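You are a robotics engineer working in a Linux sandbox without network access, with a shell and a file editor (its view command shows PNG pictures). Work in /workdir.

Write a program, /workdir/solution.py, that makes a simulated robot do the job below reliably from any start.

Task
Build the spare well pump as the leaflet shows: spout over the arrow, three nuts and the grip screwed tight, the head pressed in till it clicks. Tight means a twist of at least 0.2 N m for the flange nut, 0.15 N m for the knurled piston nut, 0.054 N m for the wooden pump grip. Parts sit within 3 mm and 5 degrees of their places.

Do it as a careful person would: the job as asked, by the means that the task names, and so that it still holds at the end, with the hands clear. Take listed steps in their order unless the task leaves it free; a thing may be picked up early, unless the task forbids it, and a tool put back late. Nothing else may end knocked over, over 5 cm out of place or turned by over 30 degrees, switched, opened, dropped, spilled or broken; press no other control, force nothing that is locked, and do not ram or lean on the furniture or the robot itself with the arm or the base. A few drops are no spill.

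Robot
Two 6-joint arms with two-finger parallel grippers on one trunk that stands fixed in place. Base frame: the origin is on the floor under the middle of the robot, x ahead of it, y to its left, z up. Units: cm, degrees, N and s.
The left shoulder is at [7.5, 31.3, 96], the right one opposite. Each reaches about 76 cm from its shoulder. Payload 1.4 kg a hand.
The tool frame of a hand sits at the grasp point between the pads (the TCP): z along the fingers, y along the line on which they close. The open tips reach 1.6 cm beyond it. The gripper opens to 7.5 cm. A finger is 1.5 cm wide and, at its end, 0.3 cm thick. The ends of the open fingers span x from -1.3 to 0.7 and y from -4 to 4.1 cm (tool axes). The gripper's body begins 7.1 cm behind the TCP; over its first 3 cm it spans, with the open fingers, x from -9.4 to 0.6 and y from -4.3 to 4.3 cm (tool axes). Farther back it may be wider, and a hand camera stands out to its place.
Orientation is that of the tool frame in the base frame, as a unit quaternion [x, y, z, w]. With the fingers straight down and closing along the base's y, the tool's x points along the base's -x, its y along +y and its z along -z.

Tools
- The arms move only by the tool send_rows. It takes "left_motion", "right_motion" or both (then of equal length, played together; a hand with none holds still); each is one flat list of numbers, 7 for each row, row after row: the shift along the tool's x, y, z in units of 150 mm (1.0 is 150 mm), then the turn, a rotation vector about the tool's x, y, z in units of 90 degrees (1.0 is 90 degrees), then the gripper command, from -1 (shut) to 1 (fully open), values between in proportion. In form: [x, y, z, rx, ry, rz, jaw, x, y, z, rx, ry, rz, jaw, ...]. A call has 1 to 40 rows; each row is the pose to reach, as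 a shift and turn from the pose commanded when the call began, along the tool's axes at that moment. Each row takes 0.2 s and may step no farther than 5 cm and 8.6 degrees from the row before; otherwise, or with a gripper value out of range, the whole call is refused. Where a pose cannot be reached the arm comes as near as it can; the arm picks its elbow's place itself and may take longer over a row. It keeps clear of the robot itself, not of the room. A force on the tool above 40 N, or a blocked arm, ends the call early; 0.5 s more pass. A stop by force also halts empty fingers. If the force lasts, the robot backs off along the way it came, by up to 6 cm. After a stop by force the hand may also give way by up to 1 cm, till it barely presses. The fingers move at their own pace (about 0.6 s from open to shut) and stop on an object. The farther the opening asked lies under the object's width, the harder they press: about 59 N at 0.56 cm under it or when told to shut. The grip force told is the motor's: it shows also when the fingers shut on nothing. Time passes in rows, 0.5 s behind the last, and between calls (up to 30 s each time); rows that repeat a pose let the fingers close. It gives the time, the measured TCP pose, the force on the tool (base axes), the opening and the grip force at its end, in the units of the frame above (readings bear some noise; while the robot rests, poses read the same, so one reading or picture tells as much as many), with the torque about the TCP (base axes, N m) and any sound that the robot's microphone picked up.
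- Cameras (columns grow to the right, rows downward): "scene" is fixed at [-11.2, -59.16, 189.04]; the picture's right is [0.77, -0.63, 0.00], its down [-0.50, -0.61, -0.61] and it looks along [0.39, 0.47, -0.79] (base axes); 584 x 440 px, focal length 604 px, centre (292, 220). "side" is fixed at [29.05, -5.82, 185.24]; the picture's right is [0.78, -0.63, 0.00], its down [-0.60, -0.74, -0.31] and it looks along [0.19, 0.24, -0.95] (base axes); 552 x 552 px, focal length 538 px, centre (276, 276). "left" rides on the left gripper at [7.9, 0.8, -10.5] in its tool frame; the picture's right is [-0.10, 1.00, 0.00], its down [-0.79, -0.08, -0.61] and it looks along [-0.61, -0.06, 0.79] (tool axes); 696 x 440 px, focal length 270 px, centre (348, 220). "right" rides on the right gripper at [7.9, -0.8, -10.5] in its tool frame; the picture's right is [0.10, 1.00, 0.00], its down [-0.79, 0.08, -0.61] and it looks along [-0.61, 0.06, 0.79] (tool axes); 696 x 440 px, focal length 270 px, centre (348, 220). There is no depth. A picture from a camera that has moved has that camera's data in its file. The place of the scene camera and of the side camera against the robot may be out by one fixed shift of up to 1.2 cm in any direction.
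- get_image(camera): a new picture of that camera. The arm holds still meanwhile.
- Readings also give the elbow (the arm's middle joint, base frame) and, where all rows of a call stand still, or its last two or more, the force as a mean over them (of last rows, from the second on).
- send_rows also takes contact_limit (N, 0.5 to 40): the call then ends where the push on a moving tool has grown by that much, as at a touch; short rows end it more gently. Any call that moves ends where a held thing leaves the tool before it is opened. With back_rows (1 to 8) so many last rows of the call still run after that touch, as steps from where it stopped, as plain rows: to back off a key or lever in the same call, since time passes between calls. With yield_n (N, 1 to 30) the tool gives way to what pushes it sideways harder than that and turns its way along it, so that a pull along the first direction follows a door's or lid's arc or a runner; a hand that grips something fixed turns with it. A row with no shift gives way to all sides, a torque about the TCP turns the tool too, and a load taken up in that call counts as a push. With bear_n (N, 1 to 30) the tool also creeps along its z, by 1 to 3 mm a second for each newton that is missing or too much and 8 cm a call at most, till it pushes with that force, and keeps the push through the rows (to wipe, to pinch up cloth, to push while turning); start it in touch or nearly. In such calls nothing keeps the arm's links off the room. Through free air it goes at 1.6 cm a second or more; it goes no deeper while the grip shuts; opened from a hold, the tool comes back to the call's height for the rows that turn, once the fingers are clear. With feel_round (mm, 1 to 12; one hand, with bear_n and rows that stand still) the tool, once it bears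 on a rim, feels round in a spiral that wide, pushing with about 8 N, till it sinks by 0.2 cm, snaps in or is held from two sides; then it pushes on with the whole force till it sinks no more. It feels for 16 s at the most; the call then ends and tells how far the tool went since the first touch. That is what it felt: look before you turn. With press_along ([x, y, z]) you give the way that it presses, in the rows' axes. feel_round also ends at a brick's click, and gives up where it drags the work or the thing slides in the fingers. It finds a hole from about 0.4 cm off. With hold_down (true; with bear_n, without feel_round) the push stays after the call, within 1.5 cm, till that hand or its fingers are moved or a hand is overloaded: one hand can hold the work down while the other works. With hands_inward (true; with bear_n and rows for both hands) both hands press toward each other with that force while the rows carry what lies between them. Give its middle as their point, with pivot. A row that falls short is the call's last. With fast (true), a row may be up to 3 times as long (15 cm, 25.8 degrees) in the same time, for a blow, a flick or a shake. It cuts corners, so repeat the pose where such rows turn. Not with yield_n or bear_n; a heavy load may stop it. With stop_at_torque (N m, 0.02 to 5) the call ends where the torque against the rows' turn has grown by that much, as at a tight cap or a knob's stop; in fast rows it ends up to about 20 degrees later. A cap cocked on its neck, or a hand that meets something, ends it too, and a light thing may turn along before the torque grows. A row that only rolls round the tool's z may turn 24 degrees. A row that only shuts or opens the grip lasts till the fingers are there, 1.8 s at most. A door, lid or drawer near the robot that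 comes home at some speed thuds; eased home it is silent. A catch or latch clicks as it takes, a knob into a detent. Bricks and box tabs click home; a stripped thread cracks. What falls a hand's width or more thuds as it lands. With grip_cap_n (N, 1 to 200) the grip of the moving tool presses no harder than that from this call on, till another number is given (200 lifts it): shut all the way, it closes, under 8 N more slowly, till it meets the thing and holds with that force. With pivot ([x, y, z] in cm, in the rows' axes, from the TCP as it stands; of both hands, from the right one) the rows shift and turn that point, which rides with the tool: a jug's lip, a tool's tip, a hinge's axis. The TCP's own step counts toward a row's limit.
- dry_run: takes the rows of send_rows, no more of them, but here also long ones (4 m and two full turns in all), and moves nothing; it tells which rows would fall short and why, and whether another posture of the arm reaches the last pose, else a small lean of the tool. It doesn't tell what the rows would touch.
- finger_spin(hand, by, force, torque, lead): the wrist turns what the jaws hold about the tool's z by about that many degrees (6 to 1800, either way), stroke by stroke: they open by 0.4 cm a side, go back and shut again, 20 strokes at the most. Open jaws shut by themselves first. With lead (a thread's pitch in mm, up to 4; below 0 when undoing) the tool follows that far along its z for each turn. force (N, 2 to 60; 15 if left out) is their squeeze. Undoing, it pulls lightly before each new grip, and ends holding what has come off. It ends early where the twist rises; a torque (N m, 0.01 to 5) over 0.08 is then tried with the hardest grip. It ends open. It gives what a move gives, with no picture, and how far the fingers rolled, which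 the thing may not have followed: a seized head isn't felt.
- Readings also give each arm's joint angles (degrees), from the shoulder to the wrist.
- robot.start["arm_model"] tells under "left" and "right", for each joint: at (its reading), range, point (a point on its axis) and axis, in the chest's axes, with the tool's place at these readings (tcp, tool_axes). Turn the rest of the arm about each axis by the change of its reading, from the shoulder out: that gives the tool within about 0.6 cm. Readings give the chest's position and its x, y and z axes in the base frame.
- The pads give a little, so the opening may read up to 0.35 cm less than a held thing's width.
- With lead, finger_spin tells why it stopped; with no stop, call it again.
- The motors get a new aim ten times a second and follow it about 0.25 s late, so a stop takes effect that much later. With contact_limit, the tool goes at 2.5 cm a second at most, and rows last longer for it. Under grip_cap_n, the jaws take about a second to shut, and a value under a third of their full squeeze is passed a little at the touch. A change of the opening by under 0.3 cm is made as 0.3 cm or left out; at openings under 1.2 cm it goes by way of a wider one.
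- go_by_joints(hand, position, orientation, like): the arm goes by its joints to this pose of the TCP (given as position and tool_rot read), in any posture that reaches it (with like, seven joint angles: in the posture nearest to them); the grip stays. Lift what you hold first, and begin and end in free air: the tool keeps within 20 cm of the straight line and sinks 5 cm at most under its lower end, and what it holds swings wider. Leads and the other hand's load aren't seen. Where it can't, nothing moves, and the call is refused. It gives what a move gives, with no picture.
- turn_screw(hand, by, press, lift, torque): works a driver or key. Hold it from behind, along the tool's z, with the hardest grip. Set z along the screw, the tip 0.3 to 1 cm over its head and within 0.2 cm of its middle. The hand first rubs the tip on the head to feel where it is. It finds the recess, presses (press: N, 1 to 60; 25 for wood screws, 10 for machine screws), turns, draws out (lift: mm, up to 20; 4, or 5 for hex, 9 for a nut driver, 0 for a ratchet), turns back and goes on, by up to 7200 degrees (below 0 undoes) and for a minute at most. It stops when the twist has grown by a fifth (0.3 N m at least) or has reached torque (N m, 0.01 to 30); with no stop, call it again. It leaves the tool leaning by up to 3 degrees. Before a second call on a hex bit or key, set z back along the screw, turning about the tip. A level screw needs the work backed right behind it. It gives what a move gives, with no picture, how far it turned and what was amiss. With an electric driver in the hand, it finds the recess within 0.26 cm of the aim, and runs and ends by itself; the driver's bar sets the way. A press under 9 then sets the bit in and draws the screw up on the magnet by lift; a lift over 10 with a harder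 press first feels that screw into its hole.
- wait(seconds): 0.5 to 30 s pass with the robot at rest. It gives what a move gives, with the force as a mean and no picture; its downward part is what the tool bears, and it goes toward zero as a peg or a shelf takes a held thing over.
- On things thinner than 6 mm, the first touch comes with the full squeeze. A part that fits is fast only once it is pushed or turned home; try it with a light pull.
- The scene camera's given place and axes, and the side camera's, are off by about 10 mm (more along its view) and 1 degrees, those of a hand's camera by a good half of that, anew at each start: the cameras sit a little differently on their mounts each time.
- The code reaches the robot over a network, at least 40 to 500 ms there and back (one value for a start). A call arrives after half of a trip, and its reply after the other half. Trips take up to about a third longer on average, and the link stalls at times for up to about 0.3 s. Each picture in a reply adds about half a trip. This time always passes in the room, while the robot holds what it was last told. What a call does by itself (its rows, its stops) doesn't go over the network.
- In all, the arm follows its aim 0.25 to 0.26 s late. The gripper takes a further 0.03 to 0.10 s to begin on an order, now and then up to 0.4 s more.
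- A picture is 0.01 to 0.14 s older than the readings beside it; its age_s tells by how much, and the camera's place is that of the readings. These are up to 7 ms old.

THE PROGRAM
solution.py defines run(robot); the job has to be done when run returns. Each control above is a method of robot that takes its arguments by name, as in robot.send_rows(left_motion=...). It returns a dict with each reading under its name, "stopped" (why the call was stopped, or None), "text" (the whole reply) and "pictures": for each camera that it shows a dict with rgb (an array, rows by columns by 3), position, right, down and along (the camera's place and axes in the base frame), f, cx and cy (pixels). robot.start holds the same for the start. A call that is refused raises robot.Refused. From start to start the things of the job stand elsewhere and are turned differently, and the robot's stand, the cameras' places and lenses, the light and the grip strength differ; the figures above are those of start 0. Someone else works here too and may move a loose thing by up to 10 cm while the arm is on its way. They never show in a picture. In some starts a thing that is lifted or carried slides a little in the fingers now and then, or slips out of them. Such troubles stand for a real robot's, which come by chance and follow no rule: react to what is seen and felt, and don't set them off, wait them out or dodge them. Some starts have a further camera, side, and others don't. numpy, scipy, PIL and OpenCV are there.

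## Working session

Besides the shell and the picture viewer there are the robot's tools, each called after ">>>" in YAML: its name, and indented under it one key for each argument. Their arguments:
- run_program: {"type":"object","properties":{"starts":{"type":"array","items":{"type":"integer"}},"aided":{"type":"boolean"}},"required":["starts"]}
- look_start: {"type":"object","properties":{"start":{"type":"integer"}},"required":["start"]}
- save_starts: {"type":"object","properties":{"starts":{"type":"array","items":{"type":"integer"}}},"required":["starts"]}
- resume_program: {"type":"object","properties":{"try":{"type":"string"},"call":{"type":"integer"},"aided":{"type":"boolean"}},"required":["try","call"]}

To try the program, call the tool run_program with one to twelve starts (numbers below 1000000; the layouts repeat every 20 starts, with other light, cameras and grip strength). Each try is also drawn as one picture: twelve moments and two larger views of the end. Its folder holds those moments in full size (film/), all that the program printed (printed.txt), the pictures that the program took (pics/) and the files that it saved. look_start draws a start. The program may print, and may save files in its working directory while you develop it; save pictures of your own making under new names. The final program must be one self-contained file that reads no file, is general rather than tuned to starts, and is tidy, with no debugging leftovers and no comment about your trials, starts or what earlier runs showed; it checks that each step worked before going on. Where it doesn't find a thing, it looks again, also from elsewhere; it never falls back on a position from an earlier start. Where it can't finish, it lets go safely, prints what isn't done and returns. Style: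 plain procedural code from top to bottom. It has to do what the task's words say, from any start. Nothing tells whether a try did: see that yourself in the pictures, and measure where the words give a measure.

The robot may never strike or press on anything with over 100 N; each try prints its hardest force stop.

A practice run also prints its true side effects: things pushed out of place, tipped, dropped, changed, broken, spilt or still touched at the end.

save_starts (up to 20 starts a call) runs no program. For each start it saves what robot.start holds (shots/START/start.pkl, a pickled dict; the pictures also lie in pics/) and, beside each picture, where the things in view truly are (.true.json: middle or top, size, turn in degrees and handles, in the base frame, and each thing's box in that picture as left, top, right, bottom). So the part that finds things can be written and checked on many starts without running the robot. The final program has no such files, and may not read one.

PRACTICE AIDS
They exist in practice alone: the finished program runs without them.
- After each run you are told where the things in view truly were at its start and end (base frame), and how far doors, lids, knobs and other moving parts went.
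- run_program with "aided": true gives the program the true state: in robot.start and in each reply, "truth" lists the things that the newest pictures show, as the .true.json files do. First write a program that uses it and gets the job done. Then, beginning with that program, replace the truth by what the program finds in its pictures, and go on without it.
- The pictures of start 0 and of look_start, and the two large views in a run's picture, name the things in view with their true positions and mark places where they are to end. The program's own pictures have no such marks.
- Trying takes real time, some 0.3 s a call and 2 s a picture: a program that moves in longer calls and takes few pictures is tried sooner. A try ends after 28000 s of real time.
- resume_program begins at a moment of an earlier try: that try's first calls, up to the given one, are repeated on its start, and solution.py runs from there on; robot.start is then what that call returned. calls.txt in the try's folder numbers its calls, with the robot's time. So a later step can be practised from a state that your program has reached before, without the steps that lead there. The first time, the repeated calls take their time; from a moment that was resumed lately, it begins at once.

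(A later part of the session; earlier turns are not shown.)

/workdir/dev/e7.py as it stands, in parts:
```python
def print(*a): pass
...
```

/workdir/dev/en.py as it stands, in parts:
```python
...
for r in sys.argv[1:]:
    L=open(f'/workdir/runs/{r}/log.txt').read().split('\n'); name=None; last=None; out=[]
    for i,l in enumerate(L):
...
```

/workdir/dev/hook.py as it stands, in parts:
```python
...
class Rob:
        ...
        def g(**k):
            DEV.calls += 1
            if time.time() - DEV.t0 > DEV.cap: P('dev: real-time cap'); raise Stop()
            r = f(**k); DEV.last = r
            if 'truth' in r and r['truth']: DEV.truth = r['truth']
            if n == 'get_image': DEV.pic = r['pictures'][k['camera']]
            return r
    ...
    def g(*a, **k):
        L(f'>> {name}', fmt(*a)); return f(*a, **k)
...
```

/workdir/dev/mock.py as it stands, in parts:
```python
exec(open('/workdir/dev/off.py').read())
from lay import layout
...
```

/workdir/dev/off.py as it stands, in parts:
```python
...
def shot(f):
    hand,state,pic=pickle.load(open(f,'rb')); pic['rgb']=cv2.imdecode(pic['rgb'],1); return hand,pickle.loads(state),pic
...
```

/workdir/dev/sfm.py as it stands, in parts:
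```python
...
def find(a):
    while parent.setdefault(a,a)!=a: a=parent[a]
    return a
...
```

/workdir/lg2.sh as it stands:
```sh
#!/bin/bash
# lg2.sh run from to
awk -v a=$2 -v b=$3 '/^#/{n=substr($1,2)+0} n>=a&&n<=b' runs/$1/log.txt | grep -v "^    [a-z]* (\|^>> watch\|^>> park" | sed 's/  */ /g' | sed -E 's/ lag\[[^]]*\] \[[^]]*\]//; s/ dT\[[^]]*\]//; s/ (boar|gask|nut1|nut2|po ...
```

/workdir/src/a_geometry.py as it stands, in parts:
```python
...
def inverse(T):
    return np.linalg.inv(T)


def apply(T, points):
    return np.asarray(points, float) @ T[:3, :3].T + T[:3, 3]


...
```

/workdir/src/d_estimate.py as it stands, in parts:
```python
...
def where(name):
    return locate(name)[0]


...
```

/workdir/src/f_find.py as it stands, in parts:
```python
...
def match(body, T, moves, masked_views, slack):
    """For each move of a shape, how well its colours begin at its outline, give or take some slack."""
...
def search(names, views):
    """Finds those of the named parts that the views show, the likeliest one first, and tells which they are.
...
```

```bash
cd /workdir; cat /tmp/m2.txt | cut -c1-200; for s in 305 313; do echo $s; grep -n "^!!!!\|^== \|felt" runs/065_start$s/log.txt | cut -c1-110 | awk -F: '{printf "%s:%s | ", $1,$2} END {print ""}'; done; for d in runs/05[5-9]_* runs/06[0-5]_*; do echo -n "$d "; tail -1 $d/printed.txt | cut -c1-60; done
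```

```text
3 ok popp(52,19) nut1(57,-18) nut2(44,-14) Dl nut2(52,-16) Dr LOW[-1.3  2.9]reach/travel sq48 sq0 foot [49.74  0.79] -177 t975 calls 400 looks 234 cpu 38
4 ok pist(57,-21) popp(47,-18) seal(54,16) nut1(44,16) nut2(52,-16) Dr pist(64,-21) Dl LOW[-0.8  3.2]watch/<genexpr> sq41 sq0 foot [51.35 -0.98] 176 t1000 calls 419 looks 244 cpu 33
7 ok pist(64,-14) popp(40,29) nut2(47,34) nut1(40,22) Dl Dl LOW[-0.9  2.9]reach/travel sq49 LOW[-0.7  4. ]park/travel sq0 foot [49.45  5.98] -176 t989 calls 399 looks 239 cpu 33
8 ok pist(68,-10) seal(43,26) popp(53,-10) nut2(48,33) nut1(53,43) Dl Dl nut2l@25 LOW[-1.2  2.9]reach/travel sq40 sq0 foot [49.84  5.53] 175 t1014 calls 416 looks 243 cpu 35
10 ok pist(63,-12) nut2(41,30) nut1(38,2) knur(48,-10) Dl Dl LOW[-0.9  2.9]reach/travel sq48 LOW[-0.7  4. ]park/travel sq0 foot [49.56  5.99] -177 t988 calls 402 looks 239 cpu 41
11 ok nut1(38,7) nut2(41,24) popp(48,29) Dl Dl sq41 sq0 foot [50.45  4.01] 176 t965 calls 393 looks 232 cpu 36
12 ok seal(34,-1) nut1(34,14) Dl Dr sq48 sq0 foot [50.58 -4.01] -177 t928 calls 376 looks 223 cpu 32
16 ok pist(64,-18) popp(47,29) seal(40,24) nut2(44,-11) nut1(50,36) Dl Dl Dl Dl Dl Dl sq50 sq0 foot [50.39  3.98] -175 t1102 calls 450 looks 257 cpu 41
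18 ok popp(40,12) nut2(40,2) nut1(40,-6) Dl Dr sq50 sq0 foot [51.34 -2.04] -175 t942 calls 385 looks 229 cpu 38
19 ok popp(38,3) nut2(41,25) nut1(38,18) seal(51,-12) Dl seal(38,-7) Dl pist(63,-25) sq51 sq0 foot [50.19  3.97] -174 t1063 calls 436 looks 252 cpu 41
305
45:== survey1 call 20 t 36 real 65 | 204:== s0 call 130 t 214 real 291 | 271:== s1 call 184 t 284 real 430 | 281:!!!! Trouble('the poppet is not where it should be') ['lay_in', 'bring_in', 'fetch', 'pick', 'reach', 'exp | 318:== survey2 call 212 t 334 real 498 | 381:== s2 call 246 t 389 real 559 | 435:== s3 call 288 t 446 real 643 | 488:== s4 call 330 t 501 real 736 | 549:== s5 call 380 t 561 real 805 | 626:>> felt left nut1 0.43 | 635:>> felt left nut1 0.56 | 648:>> felt right nut2 -0.00 | 660:>> felt right nut2 0.08 | 672:>> felt right nut2 0.42 | 680:>> felt right nut2 0.45 | 684:== s6 call 490 t 830 real 1344 | 747:== s7 call 538 t 893 real 1445 | 802:== s8 call 581 t 952 real 1546 | 856:== s9 call 623 t 1007 real 1616 | 944:>> felt right knurl 0.12 | 956:>> felt right knurl 0.11 | 968:>> felt right knurl 0.08 | 980:>> felt right knurl 0.20 | 992:>> felt right knurl 0.25 | 1004:>> felt right knurl 0.25 | 1067:== s10 call 805 t 1331 real 2287 | 1126:== s11 call 851 t 1396 real 2446 | 1201:>> felt right grip 0.01 | 1232:>> felt right grip 0.03 | 1264:>> felt right grip 0.02 | 1295:>> felt right grip 0.04 | 1325:>> felt right grip 0.01 | 1345:!!!! Stop() ['screw_on_grip', 'let_go', 'set_jaws', 'send', 'send'] | 
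313
46:== survey1 call 20 t 29 real 60 | 188:== s0 call 117 t 170 real 245 | 232:== s1 call 148 t 206 real 315 | 278:== s2 call 182 t 240 real 375 | 328:== s3 call 220 t 279 real 446 | 376:== s4 call 257 t 317 real 521 | 414:== s5 call 284 t 349 real 561 | 484:>> felt left nut1 0.03 | 496:>> felt left nut1 0.00 | 508:>> felt left nut1 0.22 | 519:>> felt left nut1 0.40 | 528:>> felt left nut1 0.54 | 540:>> felt right nut2 0.42 | 552:>> felt right nut2 0.47 | 556:== s6 call 401 t 572 real 1053 | 602:== s7 call 432 t 604 real 1108 | 668:== s8 call 485 t 654 real 1204 | 739:== s9 call 544 t 706 real 1294 | 827:>> felt right knurl 0.10 | 839:>> felt right knurl 0.16 | 851:>> felt right knurl 0.27 | 863:>> felt right knurl 0.31 | 907:== s10 call 682 t 940 real 1825 | 965:== s11 call 726 t 988 real 1924 | 1059:>> felt right grip 0.02 | 1088:>> felt right grip 0.04 | 1118:>> felt right grip 0.02 | 1149:>> felt right grip -0.02 | 1179:>> felt right grip -0.03 | 1211:>> felt right grip -0.02 | 1240:>> felt right grip 0.14 | 1251:== s12 call 975 t 1490 real 3427 | 1300:== s13 call 1003 t 1537 real 3503 | 
runs/055_start100 t 456 calls 368 real 662
runs/056_start119 t 772 calls 464 real 1508
runs/057_start104 t 137 calls 71 real 262
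runs/057_start107 t 1286 calls 972 real 3419
runs/057_start108 t 1037 calls 627 real 2275
runs/057_start110 t 769 calls 438 real 1906
runs/058_start102 t 615 calls 443 real 1078
runs/058_start109 t 1292 calls 823 real 3130
runs/058_start112 t 1476 calls 871 real 3985
runs/058_start116 t 1317 calls 899 real 2883
runs/059_start11 real 431.3951680660248
runs/059_start12 real 434.19983887672424
runs/059_start18 real 444.18809700012207
runs/059_start6 real 479.69245743751526
runs/060_start1 real 214.9474492073059
runs/060_start12 real 518.1879515647888
runs/060_start19 real 376.1574990749359
runs/060_start9 real 335.1458020210266
runs/061_start12 real 802.0487389564514
runs/061_start18 real 673.0605397224426
runs/061_start6 real 889.4023089408875
runs/061_start9 real 512.9798941612244
runs/062_start122 t 1472 calls 1000 real 3240
runs/062_start133 t 1442 calls 867 real 3151
runs/062_start135 t 2442 calls 1376 real 4426
runs/062_start136 t 1713 calls 984 real 3730
runs/063_start204 t 1348 calls 964 real 2026
runs/063_start207 t 1314 calls 866 real 1921
runs/063_start214 t 1606 calls 870 real 2374
runs/063_start219 t 1427 calls 958 real 2018
runs/064_start202 t 630 calls 430 real 1165
runs/064_start213 t 1836 calls 1316 real 4801
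runs/064_start215 t 687 calls 456 real 1088
runs/064_start216 t 1430 calls 928 real 3413
runs/065_start302 t 1412 calls 974 real 2639
runs/065_start305 t 1862 calls 1037 real 3901
runs/065_start313 t 1543 calls 1005 real 3508
runs/065_start315 t 1586 calls 913 real 3243
```

View /workdir/runs/065_start305/film.png

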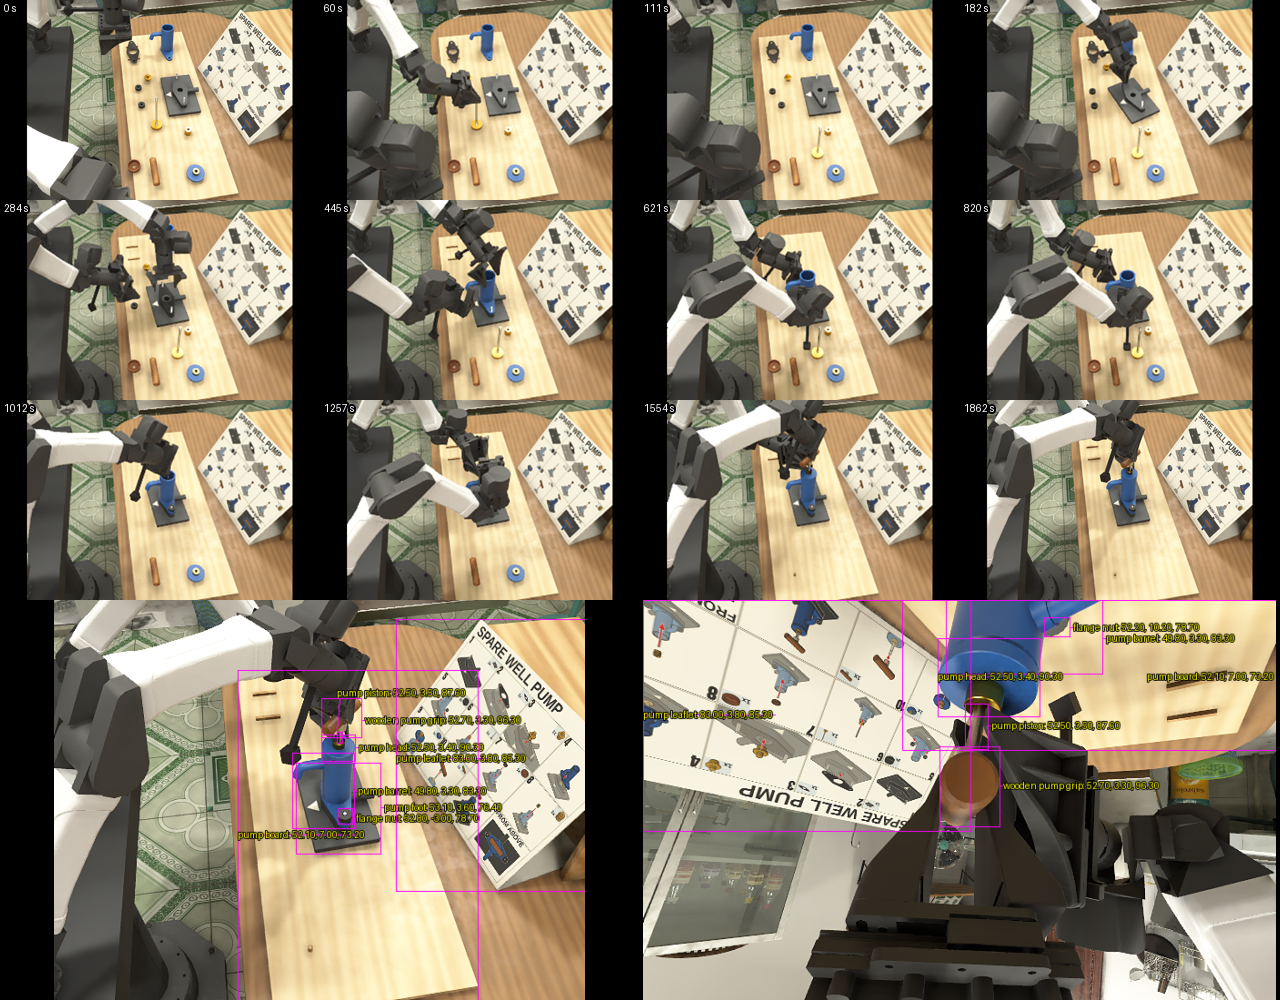

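```bash
cd /workdir; for r in 065_start313 065_start305 065_start315 065_start302 063_start204 063_start219 063_start207 063_start214 064_start216 064_start213; do echo "--- $r"; awk '/>>>> screw the grip/{f=1} f' runs/$r/log.txt | grep -E "begin_strokes|felt|grip d\[" | sed -E 's/.*grip d\[[^]]*\] off\[ *([^ ]+) +([^ ]+) +([^] ]+) *\].*/\3/; s/>> begin_strokes (l|r)[a-z]* neck/\n[\1/; s/>> felt [a-z]* grip/F/' | tr '\n' ' ' | cut -c1-900; echo; done; W=230 ./lg2.sh 065_start313 770 790 | cut -c1-230
```

```text
--- 065_start313
-19.15 2.06 2.08 0.09 0.1 0.35 0.36 0.3 0.31 0.26 0.26 0.42 0.42 -0.85 -0.79 -1.03 -1.02  [l -85 -5 p92 -1.04 -1.15 -1.17 -1.19 -1.17 -1.2 -1.23 -1.26 F 0.02 -1.27 -1.26  [l -85 -5 p92 -1.25 -1.21 -1.23 -1.24 F 0.04 -1.27 -1.31  [l -85 -5 p92 -1.33 -1.32 -1.32 -1.33 F 0.02 -1.29 -1.29  [l -85 -5 p92 -1.34 -1.34 -1.35 -1.34 F -0.02 -1.29 -1.3  [l -85 -5 p92 -1.32 -1.33 -1.35 -1.34 F -0.03 -1.35 -1.36  [l -85 -5 p92 -1.33 -1.37 -1.39 -1.38 F -0.02 -1.47 -1.43  [l -85 -5 p92 -1.44 -1.45 -1.42 -1.39 F 0.14 -1.39 -1.41  [l -61.8592475128529 -23.140752487147097 p92 

--- 065_start305
-19.4 2.17 2.19 0.46 0.47 0.41 0.41 -0.87 -0.81 -1.05 -1.05  [l -85 -5 p92 -1.04 -1.19 -1.18 -1.21 -1.27 -1.21 -1.14 -1.17 F 0.01 -1.33 -1.12  [l -85 -5 p92 -1.16 -1.16 -1.18 -1.18 F 0.03 -1.25 -1.27  [l -85 -5 p92 -1.28 -1.36 -1.32 -1.36 F 0.02 -1.37 -1.36  [l -85 -5 p92 -1.36 -1.37 -1.35 -1.33 F 0.04 -1.42 -1.39  [l -85 -5 p92 -1.41 -1.41 -1.42 -1.31 F 0.01 -1.4 -1.4  [l -85 -5 p92 -1.35 -1.46 -1.41 

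--- 065_start315
-19.29 1.99 1.99 0.32 0.32 0.32 0.32 0.46 0.46 -0.71 -0.71 -1. -1.  [l -85 -5 p92 -1. -1.1 -1.14 -1.19 -1.27 -1.22 -1.22 -1.26 -1.24  [l -85 -5 p92 -1.24 -1.28 F -0.04 -1.29 -1.3  [l -85 -5 p92 -1.3 -1.31 -1.26 -1.27 F 0.04 -1.37 -1.4  [l -85 -5 p92 -1.37 -1.34 -1.33 -1.34 F 0.13 -1.49 -1.46  [l -68.01240560076384 -21.98759439923616 p92 

--- 065_start302
-19.26 1.72 1.75 0.52 0.54 0.58 0.58 0.35 0.35 0.26 0.27 -0.61 -0.6 -1.04 -1.04  [l -85 -5 p92 -1.03 -1.11 -1.11 -1.08 -1.16 -1.2 -1.34 -1.34 F 0.16 -1.5 -1.51  [l -68.41265576331787 -21.587344236682128 p92  [l -4.407946004339749 -0.5920539956602511 p92 

--- 063_start204
-19.22 1.9 1.9 0.29 0.29 -0.71 -0.71 -0.97 -0.98  [l -85 -5 p92 -0.98 -1.1 -1.08 -1.11 -1.17 -1.12 -1.2 -1.23 F -0.01 -1.39 -1.44  [l -85 -5 p92 -1.44 -1.39 -1.39 -1.35 F 0.15 -1.47 -1.49  [l -65.9066783937013 -24.0933216062987 p92 

--- 063_start219
-19.22 1.93 1.93 0.37 0.37 -0.18 -0.19 -1.05 -1.04 -1.05 -1.05  [l -85 -5 p92 -1.05 -1.14 -1.25 -1.28 -1.36 -1.25 -1.26 -1.28 F 0.22 -1.44 -1.46  [l -66.76333931321322 -23.236660686786777 p92 

--- 063_start207
-19.32 1.61 1.63 0.27 0.25 0.43 0.43 0.32 0.31 -0.73 -0.72 -1.02 -1.02  [l -90 -20 p92 -1.03 -1.2 -1.17 -1.29 -1.36 -1.49 -1.36 -1.39 -1.52 -1.51 F 0.18 -1.37 -1.4  [l -69.672975233845 -20.327024766155006 p92 

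--- 063_start214
-19.15 2.27 2.27 0.24 0.24 -0.89 -0.87 -1.02 -0.85  [l -80 0 p92 !!!! Trouble('the left hand finds no free way') ['screw_on_grip', 'tighten_grip', 'begin_strokes', 'travel'] -1.03 -1.02  [l -80 -20 p92 -1.05 -1.09 -1.14 -1.18 -1.23 -1.27 -1.31 -1.34 -1.33 -1.4 -1.4 F 0.13 -1.39 -1.37  [l -66.91769250238093 -18.08230749761907 p92 

--- 064_start216
-19.18 1.71 1.69 0.28 0.27 0.48 0.48 -0.73 -0.71 -1.01 -1.01  [l -80 -30 p85 -1.02 -1.05 -1.08 -1.11 -1.14 -1.15 -1.18 -1.24 -1.26 -1.28 -1.29 -1.29 -1.29 F 0.12 -1.44 -1.39  [l -68.7920526400776 -21.2079473599224 p85 

--- 064_start213
-19.02 1.67 1.69 0.27 0.27 -0.74 -0.73 -1.04 -1.04  [l -90 -10 p92 -1.03 -1.06 -1.05 -1.03 -1.11 -1.26  [l -90 -10 p92 -1.23 -1.22 -1. -0.94 F -0.01 -1.02 -1.39  [l -90 -10 p92 -1.38 -1.39 -1.48 -1.33 F 0.08 -1.25 -1.51  [l -90 -10 p92 -1.51 -1.52 -1.51 -1.45 F 0.09 -1.5 -1.53  [l -90 -10 p92 -1.58 -1.46 -1.59 -1.6 F 0.00 -1.49 -1.52  [l -90 -10 p92 -1.51 -1.47 -1.41 -1.4 F 0.08 -1.4 -1.59  [l -90 -10 p92 -1.56 -1.57 -1.54 -1.52 0.38 0.27 0.51 -0.06 0.01 -0.02 -0. 0.04 -0.01 0.02 0.01 0.08 0.06 -0.38 0.67 -0.2 -0.23 -0.13 -0.35 -0.08 -0.74 0.03 0.04 0.12 0.21 0.29 0.12 0.25 0.25 0.18 0.28 0.24 0.23 0.24 0.25 0.29 -0.26 -0.07 -0.06 0.45 0.48 0.27 -0.13 -0.13 -0.13 -0.26 -0.29 -0.82 -0.81 -1. -1. 

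#770 look l head:380/97 grip:271/97 pist:126/99 left:238/98 | grip d[0.01 0.01 0.02] off[ 0.02 -0.01 0.42] tilt0.1
#771 look r head:547/99 grip:283/96 pist:146/100 righ:119/94 | grip d[ 0.01 -0.01 0. ] off[ 0.03 -0.03 0.42] tilt0.1
>> sinks right grip 0.7
#772 t1027 r n8 (51.27 3.45 98.02 h45.1 p39.7 r-0.3) F[3.1, 1.1, -0.1] T[-0.01, -0.01, 0.03] g2.09/54.2 
#773 look l head:384/98 grip:274/96 pist:89/100 left:230/100 | grip d[-0.02 -0.03 -0.03] off[-0.01 -0. -0.85] tilt0.2
>> nudged ['barrel']
#774 look r head:557/95 grip:282/94 pist:99/100 righ:119/91 | grip d[ 0.03 -0.02 0.01] off[-0.04 -0.06 -0.79] tilt0.7
#775 t1030 r n5 (51.34 3.40 97.75 h44.8 p40.2 r-0.1) F[3.9, 1.6, 5.5] T[-0.23, 0.23, 0.07] g2.06/54.0 
#776 look l head:383/97 grip:271/97 pist:81/100 left:226/100 | grip d[-0. -0.01 0.07] off[ 0.03 -0.01 -1.03] tilt0.2
#777 look r head:541/92 grip:284/90 pist:82/97 righ:118/77 | grip d[-0. 0.01 -0. ] off[ 0.02 0. -1.02] tilt0.3
>> begin_strokes left neck -85 -5 p92
#778 t1032 l n4 (48.52 6.30 92.68 h-44.9 p91.8 r-0.0) F[-2.2, 0.7, 2.1] T[0.04, 0.0, 0.03] g2.18/0.1 
#779 look l head:302/95 grip:224/85 pist:62/98 left:160/97 | grip d[-0.02 0.04 0. ] off[ 0.01 0.01 -1.04] tilt0.1
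>> expect piston 62/0.98/1.00
#780 t1033 l n2 (50.64 4.21 92.80 h-45.4 p92.0 r0.2) F[-2.6, 1.1, 1.1] T[0.01, -0.05, -0.04] g2.18/0.1 
#781 t1035 l n6 (51.21 4.44 92.71 h-84.7 p92.0 r-0.3) F[-2.9, -0.7, 1.9] T[-0.02, 0.0, 0.01] g2.18/0.1 {'fast': True} 
#782 t1044 l n36 (51.22 4.44 92.85 h-84.7 p92.1 r0.4) F[-2.8, 0.2, 1.8] T[0.01, 0.0, 0.01] g2.14/0.1 {'fast': True} 
#783 look l head:335/95 grip:125/89 left:163/95 | grip d[-0.07 -0.07 -0.08] off[ 0.17 0.14 -1.15] tilt0.3
#784 t1053 l n36 (51.21 4.31 92.93 h-85.0 p92.2 r0.2) F[-3.1, 1.3, 1.1] T[-0.02, -0.05, 0.04] g2.14/0.2 {'fast': True} 
#785 look l head:341/96 left:156/97 grip:127/86/t7! | grip d[-0. -0. -0.] off[ 0.14 -0. -1.17] tilt0.6
#786 t1062 l n36 (51.30 4.36 92.87 h-84.7 p92.0 r0.1) F[-0.6, -0.7, -0.3] T[0.0, -0.03, -0.01] g2.16/0.0 {'fast': True} 
#787 look l head:340/94 left:156/95 grip:128/81/t6! | grip d[ 0. -0. -0.] off[ 0.04 -0.07 -1.19] tilt0.5
#788 t1072 l n36 (51.36 4.52 92.82 h-84.8 p92.0 r0.2) F[-1.9, 0.9, 1.5] T[0.0, 0.0, 0.03] g2.16/0.0 {'fast': True} 
#789 look l head:335/97 left:160/98 grip:129/84/t8! | grip d[ 0. -0. 0.] off[ 0.13 0.01 -1.17] tilt0.4
#790 t1081 l n36 (51.34 4.36 92.88 h-84.6 p92.2 r0.4) F[-1.5, 0.4, 1.5] T[-0.01, -0.01, 0.04] g2.16/0.1 {'fast': True} 
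```

```bash
cd /workdir; for r in 057_start107 058_start109 058_start112 058_start116 062_start122 062_start133 062_start135 062_start136; do echo -n "$r: "; awk '/>>>> screw the grip/{f=1} f' runs/$r/log.txt | grep -E "begin_strokes|felt" | sed -E 's/>> begin_strokes (l|r)[a-z]* neck/[\1/; s/>> felt [a-z]* grip/F/' | tr '\n' ' ' | cut -c1-300; echo; done; cat > /tmp/o.py <<'E'
import re,sys,numpy as np,pickle,glob
exec(open('/workdir/dev/off.py').read())
for r in '065_start313 065_start305 065_start315 065_start302 063_start204 063_start219 063_start207 063_start214 064_start216 064_start213'.split():
    L=open(f'/workdir/runs/{r}/log.txt').read(); L=L[L.index('>>>> screw the grip'):]
    out=[]
    for m in list(re.finditer(r'#(\d+) t\d+ l n36 .*\n#(\d+) look l',L))[:24:3]:
        hand,st,pic=shot(f'/workdir/runs/{r}/s{int(m.group(2)):04d}.pkl'); vars(world).update(st)
        p=apply(inverse(where('left')),apply(where('piston'),(0,0,13.05))); out.append(p)
    out=np.array(out); print(r,out.mean(0),out.std(0), re.findall(r'g0\.\d\d/[\d.]+',L)[:2])
E
OMP_NUM_THREADS=1 python /tmp/o.py; grep -n "def twist_grip" -A14 src/l_steps.py >/dev/null
```

```text
057_start107: 
058_start109: [l -85 -5 p92 F 0.01 [l -85 -5 p92 F 0.19 

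058_start112: [l -85 -5 p92 F -0.01 [l -85 -5 p92 F -0.09 [l -85 -5 p92 F -0.04 [l -85 -5 p92 F -0.03 [l -85 -5 p92 F 0.21 

058_start116: 
062_start122: [l -85 -20 p92 F 0.14 

062_start133: [r 5 85 p92 [r 5 85 p92 

062_start135: 
062_start136: [l -80 -20 p92 F -0.03 [l -80 -20 p92 F 0.13 

065_start313 [0.54 0.03 1.  ] [0.06 0.03 0.07] ['g0.74/54.5', 'g0.72/53.9']
065_start305 [0.56 0.01 0.94] [0.09 0.06 0.04] ['g0.76/50.0', 'g0.76/49.8']
065_start315 [ 0.52 -0.01  1.06] [0.07 0.03 0.1 ] ['g0.74/59.8', 'g0.74/60.0']
065_start302 [0.54 0.03 0.83] [0.03 0.03 0.06] ['g0.72/52.4', 'g0.75/52.2']
063_start204 [ 0.57 -0.    1.09] [0.03 0.02 0.01] ['g0.74/56.2', 'g0.74/55.8']
063_start219 [0.31 0.03 1.04] [0.01 0.01 0.05] ['g0.76/53.1', 'g0.73/53.2']
063_start207 [ 0.5  -0.02  1.16] [0.03 0.04 0.04] ['g0.73/50.3', 'g0.75/49.6']
063_start214 [0.39 0.06 1.25] [0.04 0.03 0.04] ['g0.73/54.8', 'g0.73/55.1']
064_start216 [ 0.67 -0.11  1.25] [0.05 0.03 0.02] ['g0.75/50.3', 'g0.75/50.0']
064_start213 [0.44 0.11 1.16] [0.05 0.1  0.12] []
```

```bash
cd /workdir; cat > /tmp/o.py <<'E'
import re,sys,numpy as np
for r in '065_start313 065_start305 058_start112 065_start315 064_start213 062_start136 058_start109 063_start204 065_start302 063_start219 063_start207 063_start214 064_start216 062_start122'.split():
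    L=open(f'/workdir/runs/{r}/log.txt').read(); o=r
    for a,b in (('tighten the flange nuts','put the piston in'),('tighten the knurled nut','press the head in'),('screw the grip on','turn the grip in line')):
        i=L.rindex('>>>> '+a); j=L.find('>>>> '+b,i); S=L[i:j if j>0 else None]; deg={'l':0,'r':0}; w={}
        F=[]
        for l in S.split('\n'):
            m=re.match(r'>> begin_strokes (\w)\w+ (\w+) (\S+) (\S+)',l)
            if m: w[m.group(1)]=abs(float(m.group(3))-float(m.group(4)))
            m=re.match(r'#\d+ t\d+ (\w) n36 ',l)
            if m: deg[m.group(1)]+=3*w[m.group(1)]
        o+=f'  {a[-10:]}: {deg["l"]:.0f}/{deg["r"]:.0f}'
    hold=re.findall(r'#\d+ t\d+ \w n\d+ .*? F(\[[^]]*\]).* g2\.[01]\d/5',S)
    print(o, re.findall(r'g2\.[01]\d/([456]\d\.\d)',S)[:1])
E
python /tmp/o.py; W=250 ./lg2.sh 065_start313 797 835 | cut -c1-200
```

```text
065_start313  lange nuts: 2250/2700  nurled nut: 2640/0  he grip on: 6000/0 ['54.3']
065_start305  lange nuts: 2700/2475  nurled nut: 2160/0  he grip on: 5280/0 ['50.1']
058_start112  lange nuts: 3120/2340  nurled nut: 2640/0  he grip on: 4560/0 ['50.8']
065_start315  lange nuts: 2310/2700  nurled nut: 3360/0  he grip on: 3120/0 ['59.9']
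064_start213  lange nuts: 2250/2025  nurled nut: 2880/0  he grip on: 0/0 ['53.7']
062_start136  lange nuts: 2250/2310  nurled nut: 2250/0  he grip on: 2520/0 ['49.5']
058_start109  lange nuts: 2310/2700  nurled nut: 2160/0  he grip on: 2400/0 ['50.0']
063_start204  lange nuts: 2310/2640  nurled nut: 2640/0  he grip on: 2400/0 ['56.6']
065_start302  lange nuts: 2475/2700  nurled nut: 2640/0  he grip on: 1680/0 ['52.0']
063_start219  lange nuts: 2100/2340  nurled nut: 2640/0  he grip on: 1680/0 ['53.2']
063_start207  lange nuts: 675/1200  nurled nut: 2400/0  he grip on: 1890/0 ['49.8']
063_start214  lange nuts: 2475/2310  nurled nut: 2640/0  he grip on: 1800/0 ['54.5']
064_start216  lange nuts: 2250/3135  nurled nut: 3360/0  he grip on: 1800/0 ['49.8']
062_start122  lange nuts: 2475/2250  nurled nut: 3120/0  he grip on: 0/0 []
#797 t1103 r n4 (51.63 3.32 97.62 h44.8 p40.4 r-1.0) F[2.9, 1.3, 3.1] T[-0.13, 0.06, 0.02] g2.06/53.9 
#798 t1105 r n8 (51.62 3.22 97.63 h33.3 p40.2 r-1.1) F[2.5, -0.1, 1.1] T[-0.14, -0.01, 0.03] g2.06/54.5 
#799 t1107 r n8 (51.59 3.18 97.62 h21.5 p40.1 r-1.3) F[2.5, 0.7, 2.0] T[-0.14, 0.12, 0.06] g2.06/53.5 
#800 t1108 l n2 (50.86 4.15 92.62 h-45.0 p92.0 r-0.2) F[0.6, -0.8, -0.1] T[-0.02, 0.02, 0.0] g2.16/0.1 
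#801 t1111 r n13 (51.73 3.22 97.62 h44.5 p40.3 r-1.2) F[-3.4, -1.6, -2.4] T[0.0, -0.11, -0.03] g2.06/53.9 
#802 t1113 l n3 (50.87 4.16 92.64 h-44.8 p91.9 r-0.6) F[0.5, -0.1, 0.9] T[-0.11, 0.03, -0.02] g0.74/54.5  
#803 t1115 r n9 (51.35 3.20 97.07 h44.9 p39.3 r-1.1) F[1.6, 0.7, 15.5] T[-0.07, 0.02, 0.02] g2.06/53.5 
#804 t1117 r n7 (51.41 3.07 97.04 h33.5 p39.2 r-1.1) F[-1.7, -1.0, 13.5] T[-0.11, -0.03, 0.03] g2.06/54.1 
#805 t1119 r n7 (51.40 3.16 97.05 h21.5 p39.5 r-1.2) F[-2.2, -1.1, 12.3] T[-0.03, -0.1, 0.08] g2.06/53.7 
#806 t1120 l n2 (50.89 4.13 92.74 h-44.8 p92.0 r-0.4) F[0.0, -0.2, 0.6] T[-0.05, 0.03, -0.04] g2.16/0.0 
#807 t1124 r n17 (51.66 3.32 97.61 h44.6 p40.3 r-1.1) F[-2.4, -0.6, -3.1] T[0.07, -0.11, -0.01] g2.06/54.3 
>> felt right grip 0.02
#808 t1126 l n3 (48.02 7.03 92.48 h-44.6 p91.9 r-0.3) F[1.9, -1.9, -2.7] T[0.03, 0.06, 0.01] g2.16/0.0 
#809 t1127 r n3 (51.79 3.29 97.49 h44.5 p41.1 r-0.9) F[-3.7, -2.9, 1.1] T[-0.2, -0.11, -0.04] g2.06/54.2 
#810 look l head:283/88 grip:225/94 left:152/97 | grip d[0.15 0.14 0.13] off[ 0.04 -0.03 -1.27] tilt1.5
#811 look r head:603/94 grip:265/91 pist:89/98 righ:118/86 | grip d[ 0.03 -0.01 -0. ] off[ 0.04 -0.01 -1.26] tilt1.1
>> begin_strokes left neck -85 -5 p92
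#812 t1128 l n1 (48.89 6.30 92.70 h-44.9 p91.9 r-0.1) F[-0.8, 1.3, 2.7] T[-0.01, 0.05, -0.01] g2.16/0.0 
#813 look l head:293/99 grip:247/92 left:156/97 | grip d[-0. -0.01 -0. ] off[ 0.09 -0.04 -1.25] tilt1.0
>> expect piston 54/0.98/1.00
#814 t1130 l n2 (50.97 4.16 92.84 h-45.1 p92.1 r-0.1) F[-2.1, 0.2, 1.0] T[-0.04, -0.03, 0.01] g2.16/0.1 
#815 t1131 l n6 (51.59 4.39 92.93 h-85.1 p92.0 r0.2) F[-3.1, -0.4, 2.2] T[0.04, -0.03, 0.01] g2.16/0.1 {'fast': True} 
#816 t1140 l n36 (51.56 4.48 92.83 h-85.0 p92.0 r0.3) F[-3.5, 1.1, 1.8] T[0.02, 0.01, 0.02] g2.16/0.1 {'fast': True} 
#817 look l head:337/96 left:152/94 grip:131/78/t5! | grip d[-0. 0. -0.] off[ 0.06 0.05 -1.21] tilt0.8
#818 t1149 l n36 (51.70 4.52 92.77 h-84.9 p92.0 r0.1) F[-3.6, 0.2, 1.4] T[-0.05, 0.03, 0.05] g2.16/0.0 {'fast': True} 
#819 look l head:336/96 left:149/94 grip:125/90/t4! | grip d[-0. -0. 0.] off[-0.02 0.09 -1.23] tilt0.7
#820 t1159 l n36 (51.77 4.43 92.80 h-84.8 p92.1 r0.2) F[-1.8, 0.8, 2.1] T[-0.02, 0.04, -0.03] g2.16/0.2 {'fast': True} 
#821 look l head:337/97 left:149/97 grip:129/87/t5! | grip d[-0. -0. 0.] off[ 0.05 0.17 -1.24] tilt0.6
#822 t1161 l n5 (51.21 4.15 92.57 h-45.3 p91.9 r-0.2) F[0.0, -1.7, 0.7] T[0.03, 0.08, -0.02] g2.16/0.0 
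#823 t1162 r n4 (52.00 3.48 97.60 h45.6 p41.6 r-1.7) F[-1.8, -1.1, -2.7] T[-0.05, -0.11, -0.04] g2.06/54.1 
#824 t1164 r n8 (51.94 3.41 97.60 h34.2 p41.8 r-1.8) F[2.2, 2.2, 2.0] T[-0.13, 0.03, 0.06] g2.06/54.1 
#825 t1166 r n7 (51.92 3.38 97.60 h21.9 p41.6 r-1.8) F[2.3, 1.0, 1.4] T[-0.09, 0.0, -0.01] g2.06/53.9 
#826 t1167 l n2 (51.15 4.07 92.58 h-45.3 p91.9 r-0.2) F[1.1, -0.1, -0.1] T[0.02, 0.01, 0.04] g2.16/0.0 
#827 t1170 r n13 (52.08 3.40 97.57 h45.2 p41.5 r-1.7) F[-2.5, -1.2, -1.5] T[-0.03, -0.09, 0.01] g2.06/54.3 
#828 t1172 l n3 (51.23 4.15 92.63 h-44.5 p91.8 r-0.8) F[3.2, -2.3, -0.1] T[-0.2, 0.09, -0.03] g0.72/53.9  
#829 t1174 r n9 (51.73 3.22 97.01 h45.7 p40.7 r-1.6) F[0.4, 0.5, 15.8] T[-0.11, 0.05, -0.02] g2.06/53.8 
#830 t1176 r n7 (51.66 3.34 96.99 h34.0 p40.5 r-1.7) F[-1.4, -1.0, 13.0] T[0.0, -0.15, 0.05] g2.06/53.6 
#831 t1178 r n7 (51.66 3.30 96.99 h22.5 p40.4 r-1.8) F[-1.6, -1.8, 13.4] T[-0.1, -0.08, 0.03] g2.06/53.9 
#832 t1179 l n2 (51.19 4.19 92.64 h-45.0 p92.0 r-0.5) F[-0.1, 0.0, 1.1] T[-0.03, 0.0, 0.02] g2.23/0.0 
#833 t1183 r n18 (52.01 3.48 97.54 h45.1 p41.5 r-1.8) F[-2.3, -0.7, -3.1] T[0.04, -0.1, 0.01] g2.06/54.2 
>> felt right grip 0.04
#834 t1184 l n3 (48.36 7.11 92.32 h-45.1 p91.9 r-0.6) F[2.2, -1.2, -1.0] T[0.03, 0.08, 0.03] g2.23/0.0 
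#835 t1186 r n4 (52.03 3.43 97.45 h45.0 p42.7 r-1.8) F[1.6, 0.8, 4.4] T[-0.15, 0.14, 0.02] g2.06/53.8 
>> nudged ['grip']
```

```bash
cd /workdir; cat > /tmp/o.py <<'E'
import re,sys,numpy as np
for r in '065_start313 065_start305 058_start112 065_start315 064_start213 062_start136 058_start109 063_start204 065_start302 063_start219 063_start207 063_start214 064_start216 062_start122'.split():
    L=open(f'/workdir/runs/{r}/log.txt').read(); S=L[L.index('>>>> screw the grip'):].split('\n'); print(r)
    o=''
    for i,l in enumerate(S):
        m=re.match(r'>> begin_strokes (\w)\w+ neck -?\d+ ',l)
        if m:
            h='r' if m.group(1)=='l' else 'l'
            for k in range(i,0,-1):
                mm=re.match(rf'#\d+ t\d+ {h} n\d+ \(\S+ \S+ (\S+) .*?lag\[(.*?)\].*F(\[.*?\]) T(\[.*?\]) g(\S+)',S[k])
                if mm: break
            t=[re.search(r'off\[(.*?)\] tilt(\S+)',x) for x in S[i-2:i]]; t=[x for x in t if x]
            o+=f'     z{mm.group(1)} lag[{mm.group(2)}] F{mm.group(3)} {mm.group(5)} '+(f'off[{t[-1].group(1)}] tilt{t[-1].group(2)}' if t else '')+'\n'
    print(o,end='')
E
python /tmp/o.py; grep -n "^def go" -A22 src/h_move.py; grep -n "^def push" -A25 src/*.py
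```

```text
065_start313
     z97.75 lag[-0.08 -0.14  0.2 ] F[3.9, 1.6, 5.5] 2.06/54.0 off[ 0.02  0.   -1.02] tilt0.3
     z97.49 lag[ 0.09 -0.17  0.25] F[-3.7, -2.9, 1.1] 2.06/54.2 off[ 0.04 -0.01 -1.26] tilt1.1
     z97.45 lag[0.03 0.06 0.3 ] F[1.6, 0.8, 4.4] 2.06/53.8 off[ 0.09  0.1  -1.31] tilt1.1
     z97.44 lag[-0.08  0.01  0.31] F[2.9, 2.9, 4.6] 2.06/53.9 off[ 0.01  0.02 -1.29] tilt0.7
     z97.40 lag[0.05 0.01 0.32] F[3.3, 3.3, 2.9] 2.09/54.0 off[ 0.01  0.   -1.3 ] tilt0.5
     z97.34 lag[ 0.08 -0.03  0.27] F[0.4, 1.5, 4.1] 2.09/54.2 off[ 0.16  0.23 -1.36] tilt0.7
     z97.29 lag[-0.08  0.1   0.23] F[1.9, 1.7, 3.2] 2.09/54.5 off[-0.    0.02 -1.43] tilt1.0
065_start305
     z97.62 lag[-0.23 -0.22  0.21] F[2.5, 1.7, 4.9] 2.09/50.1 off[ 0.01 -0.06 -1.05] tilt0.7
     z97.33 lag[-0.31 -0.16  0.37] F[-6.5, -5.2, 1.6] 2.07/50.3 off[-0.01 -0.24 -1.12] tilt1.3
     z97.33 lag[-0.05 -0.3   0.52] F[1.1, 2.4, 7.1] 2.09/50.2 off[ 0.04 -0.1  -1.27] tilt1.0
     z97.24 lag[-0.19 -0.19  0.35] F[0.4, -0.5, 5.4] 2.09/50.2 off[ 0.02 -0.05 -1.36] tilt1.9
     z97.20 lag[-0.3  -0.19  0.33] F[0.3, 1.2, 5.9] 2.09/49.6 off[-0.02 -0.02 -1.39] tilt1.9
     z97.15 lag[-0.21 -0.29  0.33] F[-0.9, -0.1, 6.3] 2.09/50.0 off[-0.   -0.07 -1.4 ] tilt1.0
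058_start112
     z97.56 lag[-0.09 -0.01  0.18] F[-3.4, -1.0, -0.5] 2.09/50.8 off[-0.01  0.02 -0.99] tilt0.7
     z97.37 lag[ 0.22 -0.09  0.39] F[-1.8, -0.1, 2.8] 2.06/50.4 off[ 0.05 -0.05 -1.19] tilt0.7
     z97.27 lag[-0.3   0.41  0.34] F[-1.1, 0.8, 6.4] 2.06/50.9 off[-0.12 -0.1  -1.08] tilt1.1
     z97.21 lag[0.01 0.13 0.35] F[2.6, 0.1, 3.5] 2.06/51.2 off[-0.03 -0.02 -1.3 ] tilt1.2
     z97.09 lag[0.08 0.01 0.24] F[3.4, 2.1, 3.0] 2.09/51.3 off[-0.01 -0.02 -1.37] tilt0.9
065_start315
     z97.77 lag[-0.22  0.03  0.08] F[-0.9, -0.2, 1.8] 2.07/60.6 off[-0.01 -0.02 -1.  ] tilt0.5
     z97.64 lag[-0.08  0.07  0.08] F[-3.6, -2.8, -1.8] 2.07/59.9 off[-0.03  0.02 -1.24] tilt1.6
     z97.48 lag[ 0.12 -0.16  0.16] F[1.5, 1.7, 5.2] 2.07/59.6 off[ 0.06 -0.07 -1.3 ] tilt0.8
     z97.33 lag[-0.17  0.07  0.14] F[-5.3, -3.8, 3.2] 2.07/60.0 off[-0.    0.01 -1.4 ] tilt1.1
064_start213
     z97.68 lag[ 0.01 -0.42 -0.21] F[1.9, 1.8, 4.5] 2.07/54.1 off[ 0.01 -0.02 -1.04] tilt0.5
     z97.68 lag[ 0.01 -0.42 -0.21] F[1.9, 1.8, 4.5] 2.07/54.1 off[-0.02  0.14 -1.26] tilt2.3
     z97.41 lag[ 0.82 -0.61 -0.2 ] F[-1.5, 0.3, 5.6] 2.07/53.9 off[ 0.31  0.06 -1.39] tilt1.3
     z97.23 lag[ 0.81 -0.37 -0.11] F[-1.4, -0.8, 5.0] 2.07/54.2 off[ 0.54 -0.09 -1.51] tilt1.1
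     z97.20 lag[ 0.92 -0.22 -0.11] F[-0.9, 0.1, 5.2] 2.07/54.2 off[ 0.55  0.02 -1.53] tilt1.5
     z97.15 lag[ 0.89 -0.19 -0.2 ] F[-0.5, 1.4, 1.8] 2.07/54.1 off[ 0.15 -0.18 -1.52] tilt1.2
     z97.00 lag[ 0.8  -0.32 -0.22] F[-11.6, -5.8, 11.4] 2.07/53.3 off[ 0.57 -0.04 -1.59] tilt2.3
062_start136
     z97.77 lag[ 0.42 -0.15  0.26] F[-1.7, -2.6, 0.7] 2.07/49.9 off[ 0.08 -0.02 -0.91] tilt1.2
     z97.39 lag[ 0.17 -0.27  0.26] F[-2.0, -2.4, 3.7] 2.07/50.0 off[ 0.02 -0.04 -1.4 ] tilt0.7
058_start109
     z97.59 lag[ 0.17 -0.18 -0.09] F[-5.5, -4.2, -0.5] 2.07/50.2 off[ 0.01 -0.01 -1.08] tilt0.1
     z97.32 lag[ 0.36 -0.2   0.07] F[1.8, 0.8, 4.3] 2.07/50.3 off[ 0.03 -0.06 -1.38] tilt1.6
063_start204
     z97.54 lag[0.09 0.13 0.08] F[-2.5, -1.4, 0.3] 2.07/55.9 off[-0.06  0.02 -0.98] tilt0.3
     z97.23 lag[0.13 0.01 0.19] F[1.6, 0.8, 4.7] 2.07/55.9 off[-0.01 -0.02 -1.44] tilt1.0
065_start302
     z97.75 lag[-0.17  0.05  0.1 ] F[-2.9, -1.5, 0.9] 2.07/52.1 off[-0.02  0.01 -1.04] tilt0.5
063_start219
     z97.80 lag[-0.02  0.08 -0.19] F[0.6, 0.0, 3.3] 2.08/53.2 off[ 0.    0.02 -1.05] tilt0.3
063_start207
     z97.62 lag[-0.11 -0.09 -0.12] F[1.2, 0.5, 3.0] 2.08/50.0 off[-0.01  0.02 -1.02] tilt0.7
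063_start214
     z97.60 lag[-0.07  0.06  0.16] F[1.7, 2.0, 3.7] 2.08/55.3 off[-0.08 -0.1  -0.85] tilt0.5
     z97.86 lag[-0.03  0.03  0.37] F[2.9, 2.4, 5.1] 2.08/54.7 off[-0.03 -0.04 -1.02] tilt0.6
064_start216
     z97.62 lag[ 0.13 -0.14 -0.16] F[-1.7, -1.6, 1.1] 2.09/49.5 off[ 0.   -0.01 -1.01] tilt0.5
062_start122
     z97.82 lag[-0.14  0.05  0.1 ] F[2.5, 2.3, 1.5] 2.08/52.0 off[ 0.01  0.02 -1.02] tilt0.9
57:def go(hand, T, gap=None, step=2.0):
58-    """Moves a hand straight to a pose."""
59-    return play(hand, glide(world.sent[hand], command(hand, T), step, 8.2), world.jaw[hand] if gap is None else gap)
60-
61-
62-def miss(hand, T):
63-    """How far a hand is from a pose, with 8 degrees counted as a centimetre."""
64-    step = step_of(inverse(where(hand)) @ T)
65-    return max(norm(step[:3]), norm(step[3:]) / 8)
66-
67-
68-def settle(hand, T, marks, tolerance, upward=0.4):
69-    """Moves through free air until the marks, given in the tool's axes, truly are where the pose T puts them."""
70-    for _ in range(8):
71-        if not go(hand, T) or norm((apply(T, marks) - apply(where(hand), marks)) * (1, 1, upward)).max() < tolerance:
72-            break
73-        step = step_of(inverse(where(hand)) @ T)
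74-        if norm(step[:3]) > 2.2:
75-            raise Trouble(f'the {hand} arm is held up')
76-        trim = step_of(world.trim[hand]) + step * (0.9 if norm(step[:3]) > 0.3 else 0.4)
77-        world.trim[hand] = pose(trim.clip(-TRIM_LIMIT, TRIM_LIMIT))
78-
79-
src/h_move.py:80:def push(hand, stations):
src/h_move.py-81-    """Takes a hand through stations of (pose, point, force on that point)."""
src/h_move.py-82-    poses = [world.sent[hand]]
src/h_move.py-83-    for station in stations:
src/h_move.py-84-        poses += glide(poses[-1], command(hand, *station), 1.0, 3.0)
src/h_move.py-85-    return play(hand, poses[1:] + 3 * poses[-1:], world.jaw[hand])
src/h_move.py-86-
src/h_move.py-87-
src/h_move.py-88-def set_jaws(hand, gap, rows=1, **options):
src/h_move.py-89-    send({hand: [(world.sent[hand], min(gap, OPEN))] * rows}, **options)
src/h_move.py-90-
src/h_move.py-91-
src/h_move.py-92-def gets_to(hand, goal, gap):
src/h_move.py-93-    """Takes a hand through free air to a pose, and tells whether it got there."""
src/h_move.py-94-    way = find_way(hand, goal, world.gap[hand] if gap is None else max(gap, world.gap[hand]))
src/h_move.py-95-    world.trim[hand] = np.eye(4)
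src/h_move.py-96-    if way is None or not all(go(hand, T, gap, 4.0) for T in way):
src/h_move.py-97-        return False
src/h_move.py-98-    lag = step_of(inverse(world.read[hand]) @ world.sent[hand])
src/h_move.py-99-    if not carried(hand) and (norm(lag[:3]) > 0.4 or norm(lag[3:]) > 1.2):
src/h_move.py-100-        # Rows count from the pose last commanded, which a stop leaves in doubt; a free arm shows it.
src/h_move.py-101-        world.sent[hand] = world.read[hand]
src/h_move.py-102-        go(hand, goal)
src/h_move.py-103-    return True
src/h_move.py-104-
src/h_move.py-105-
```

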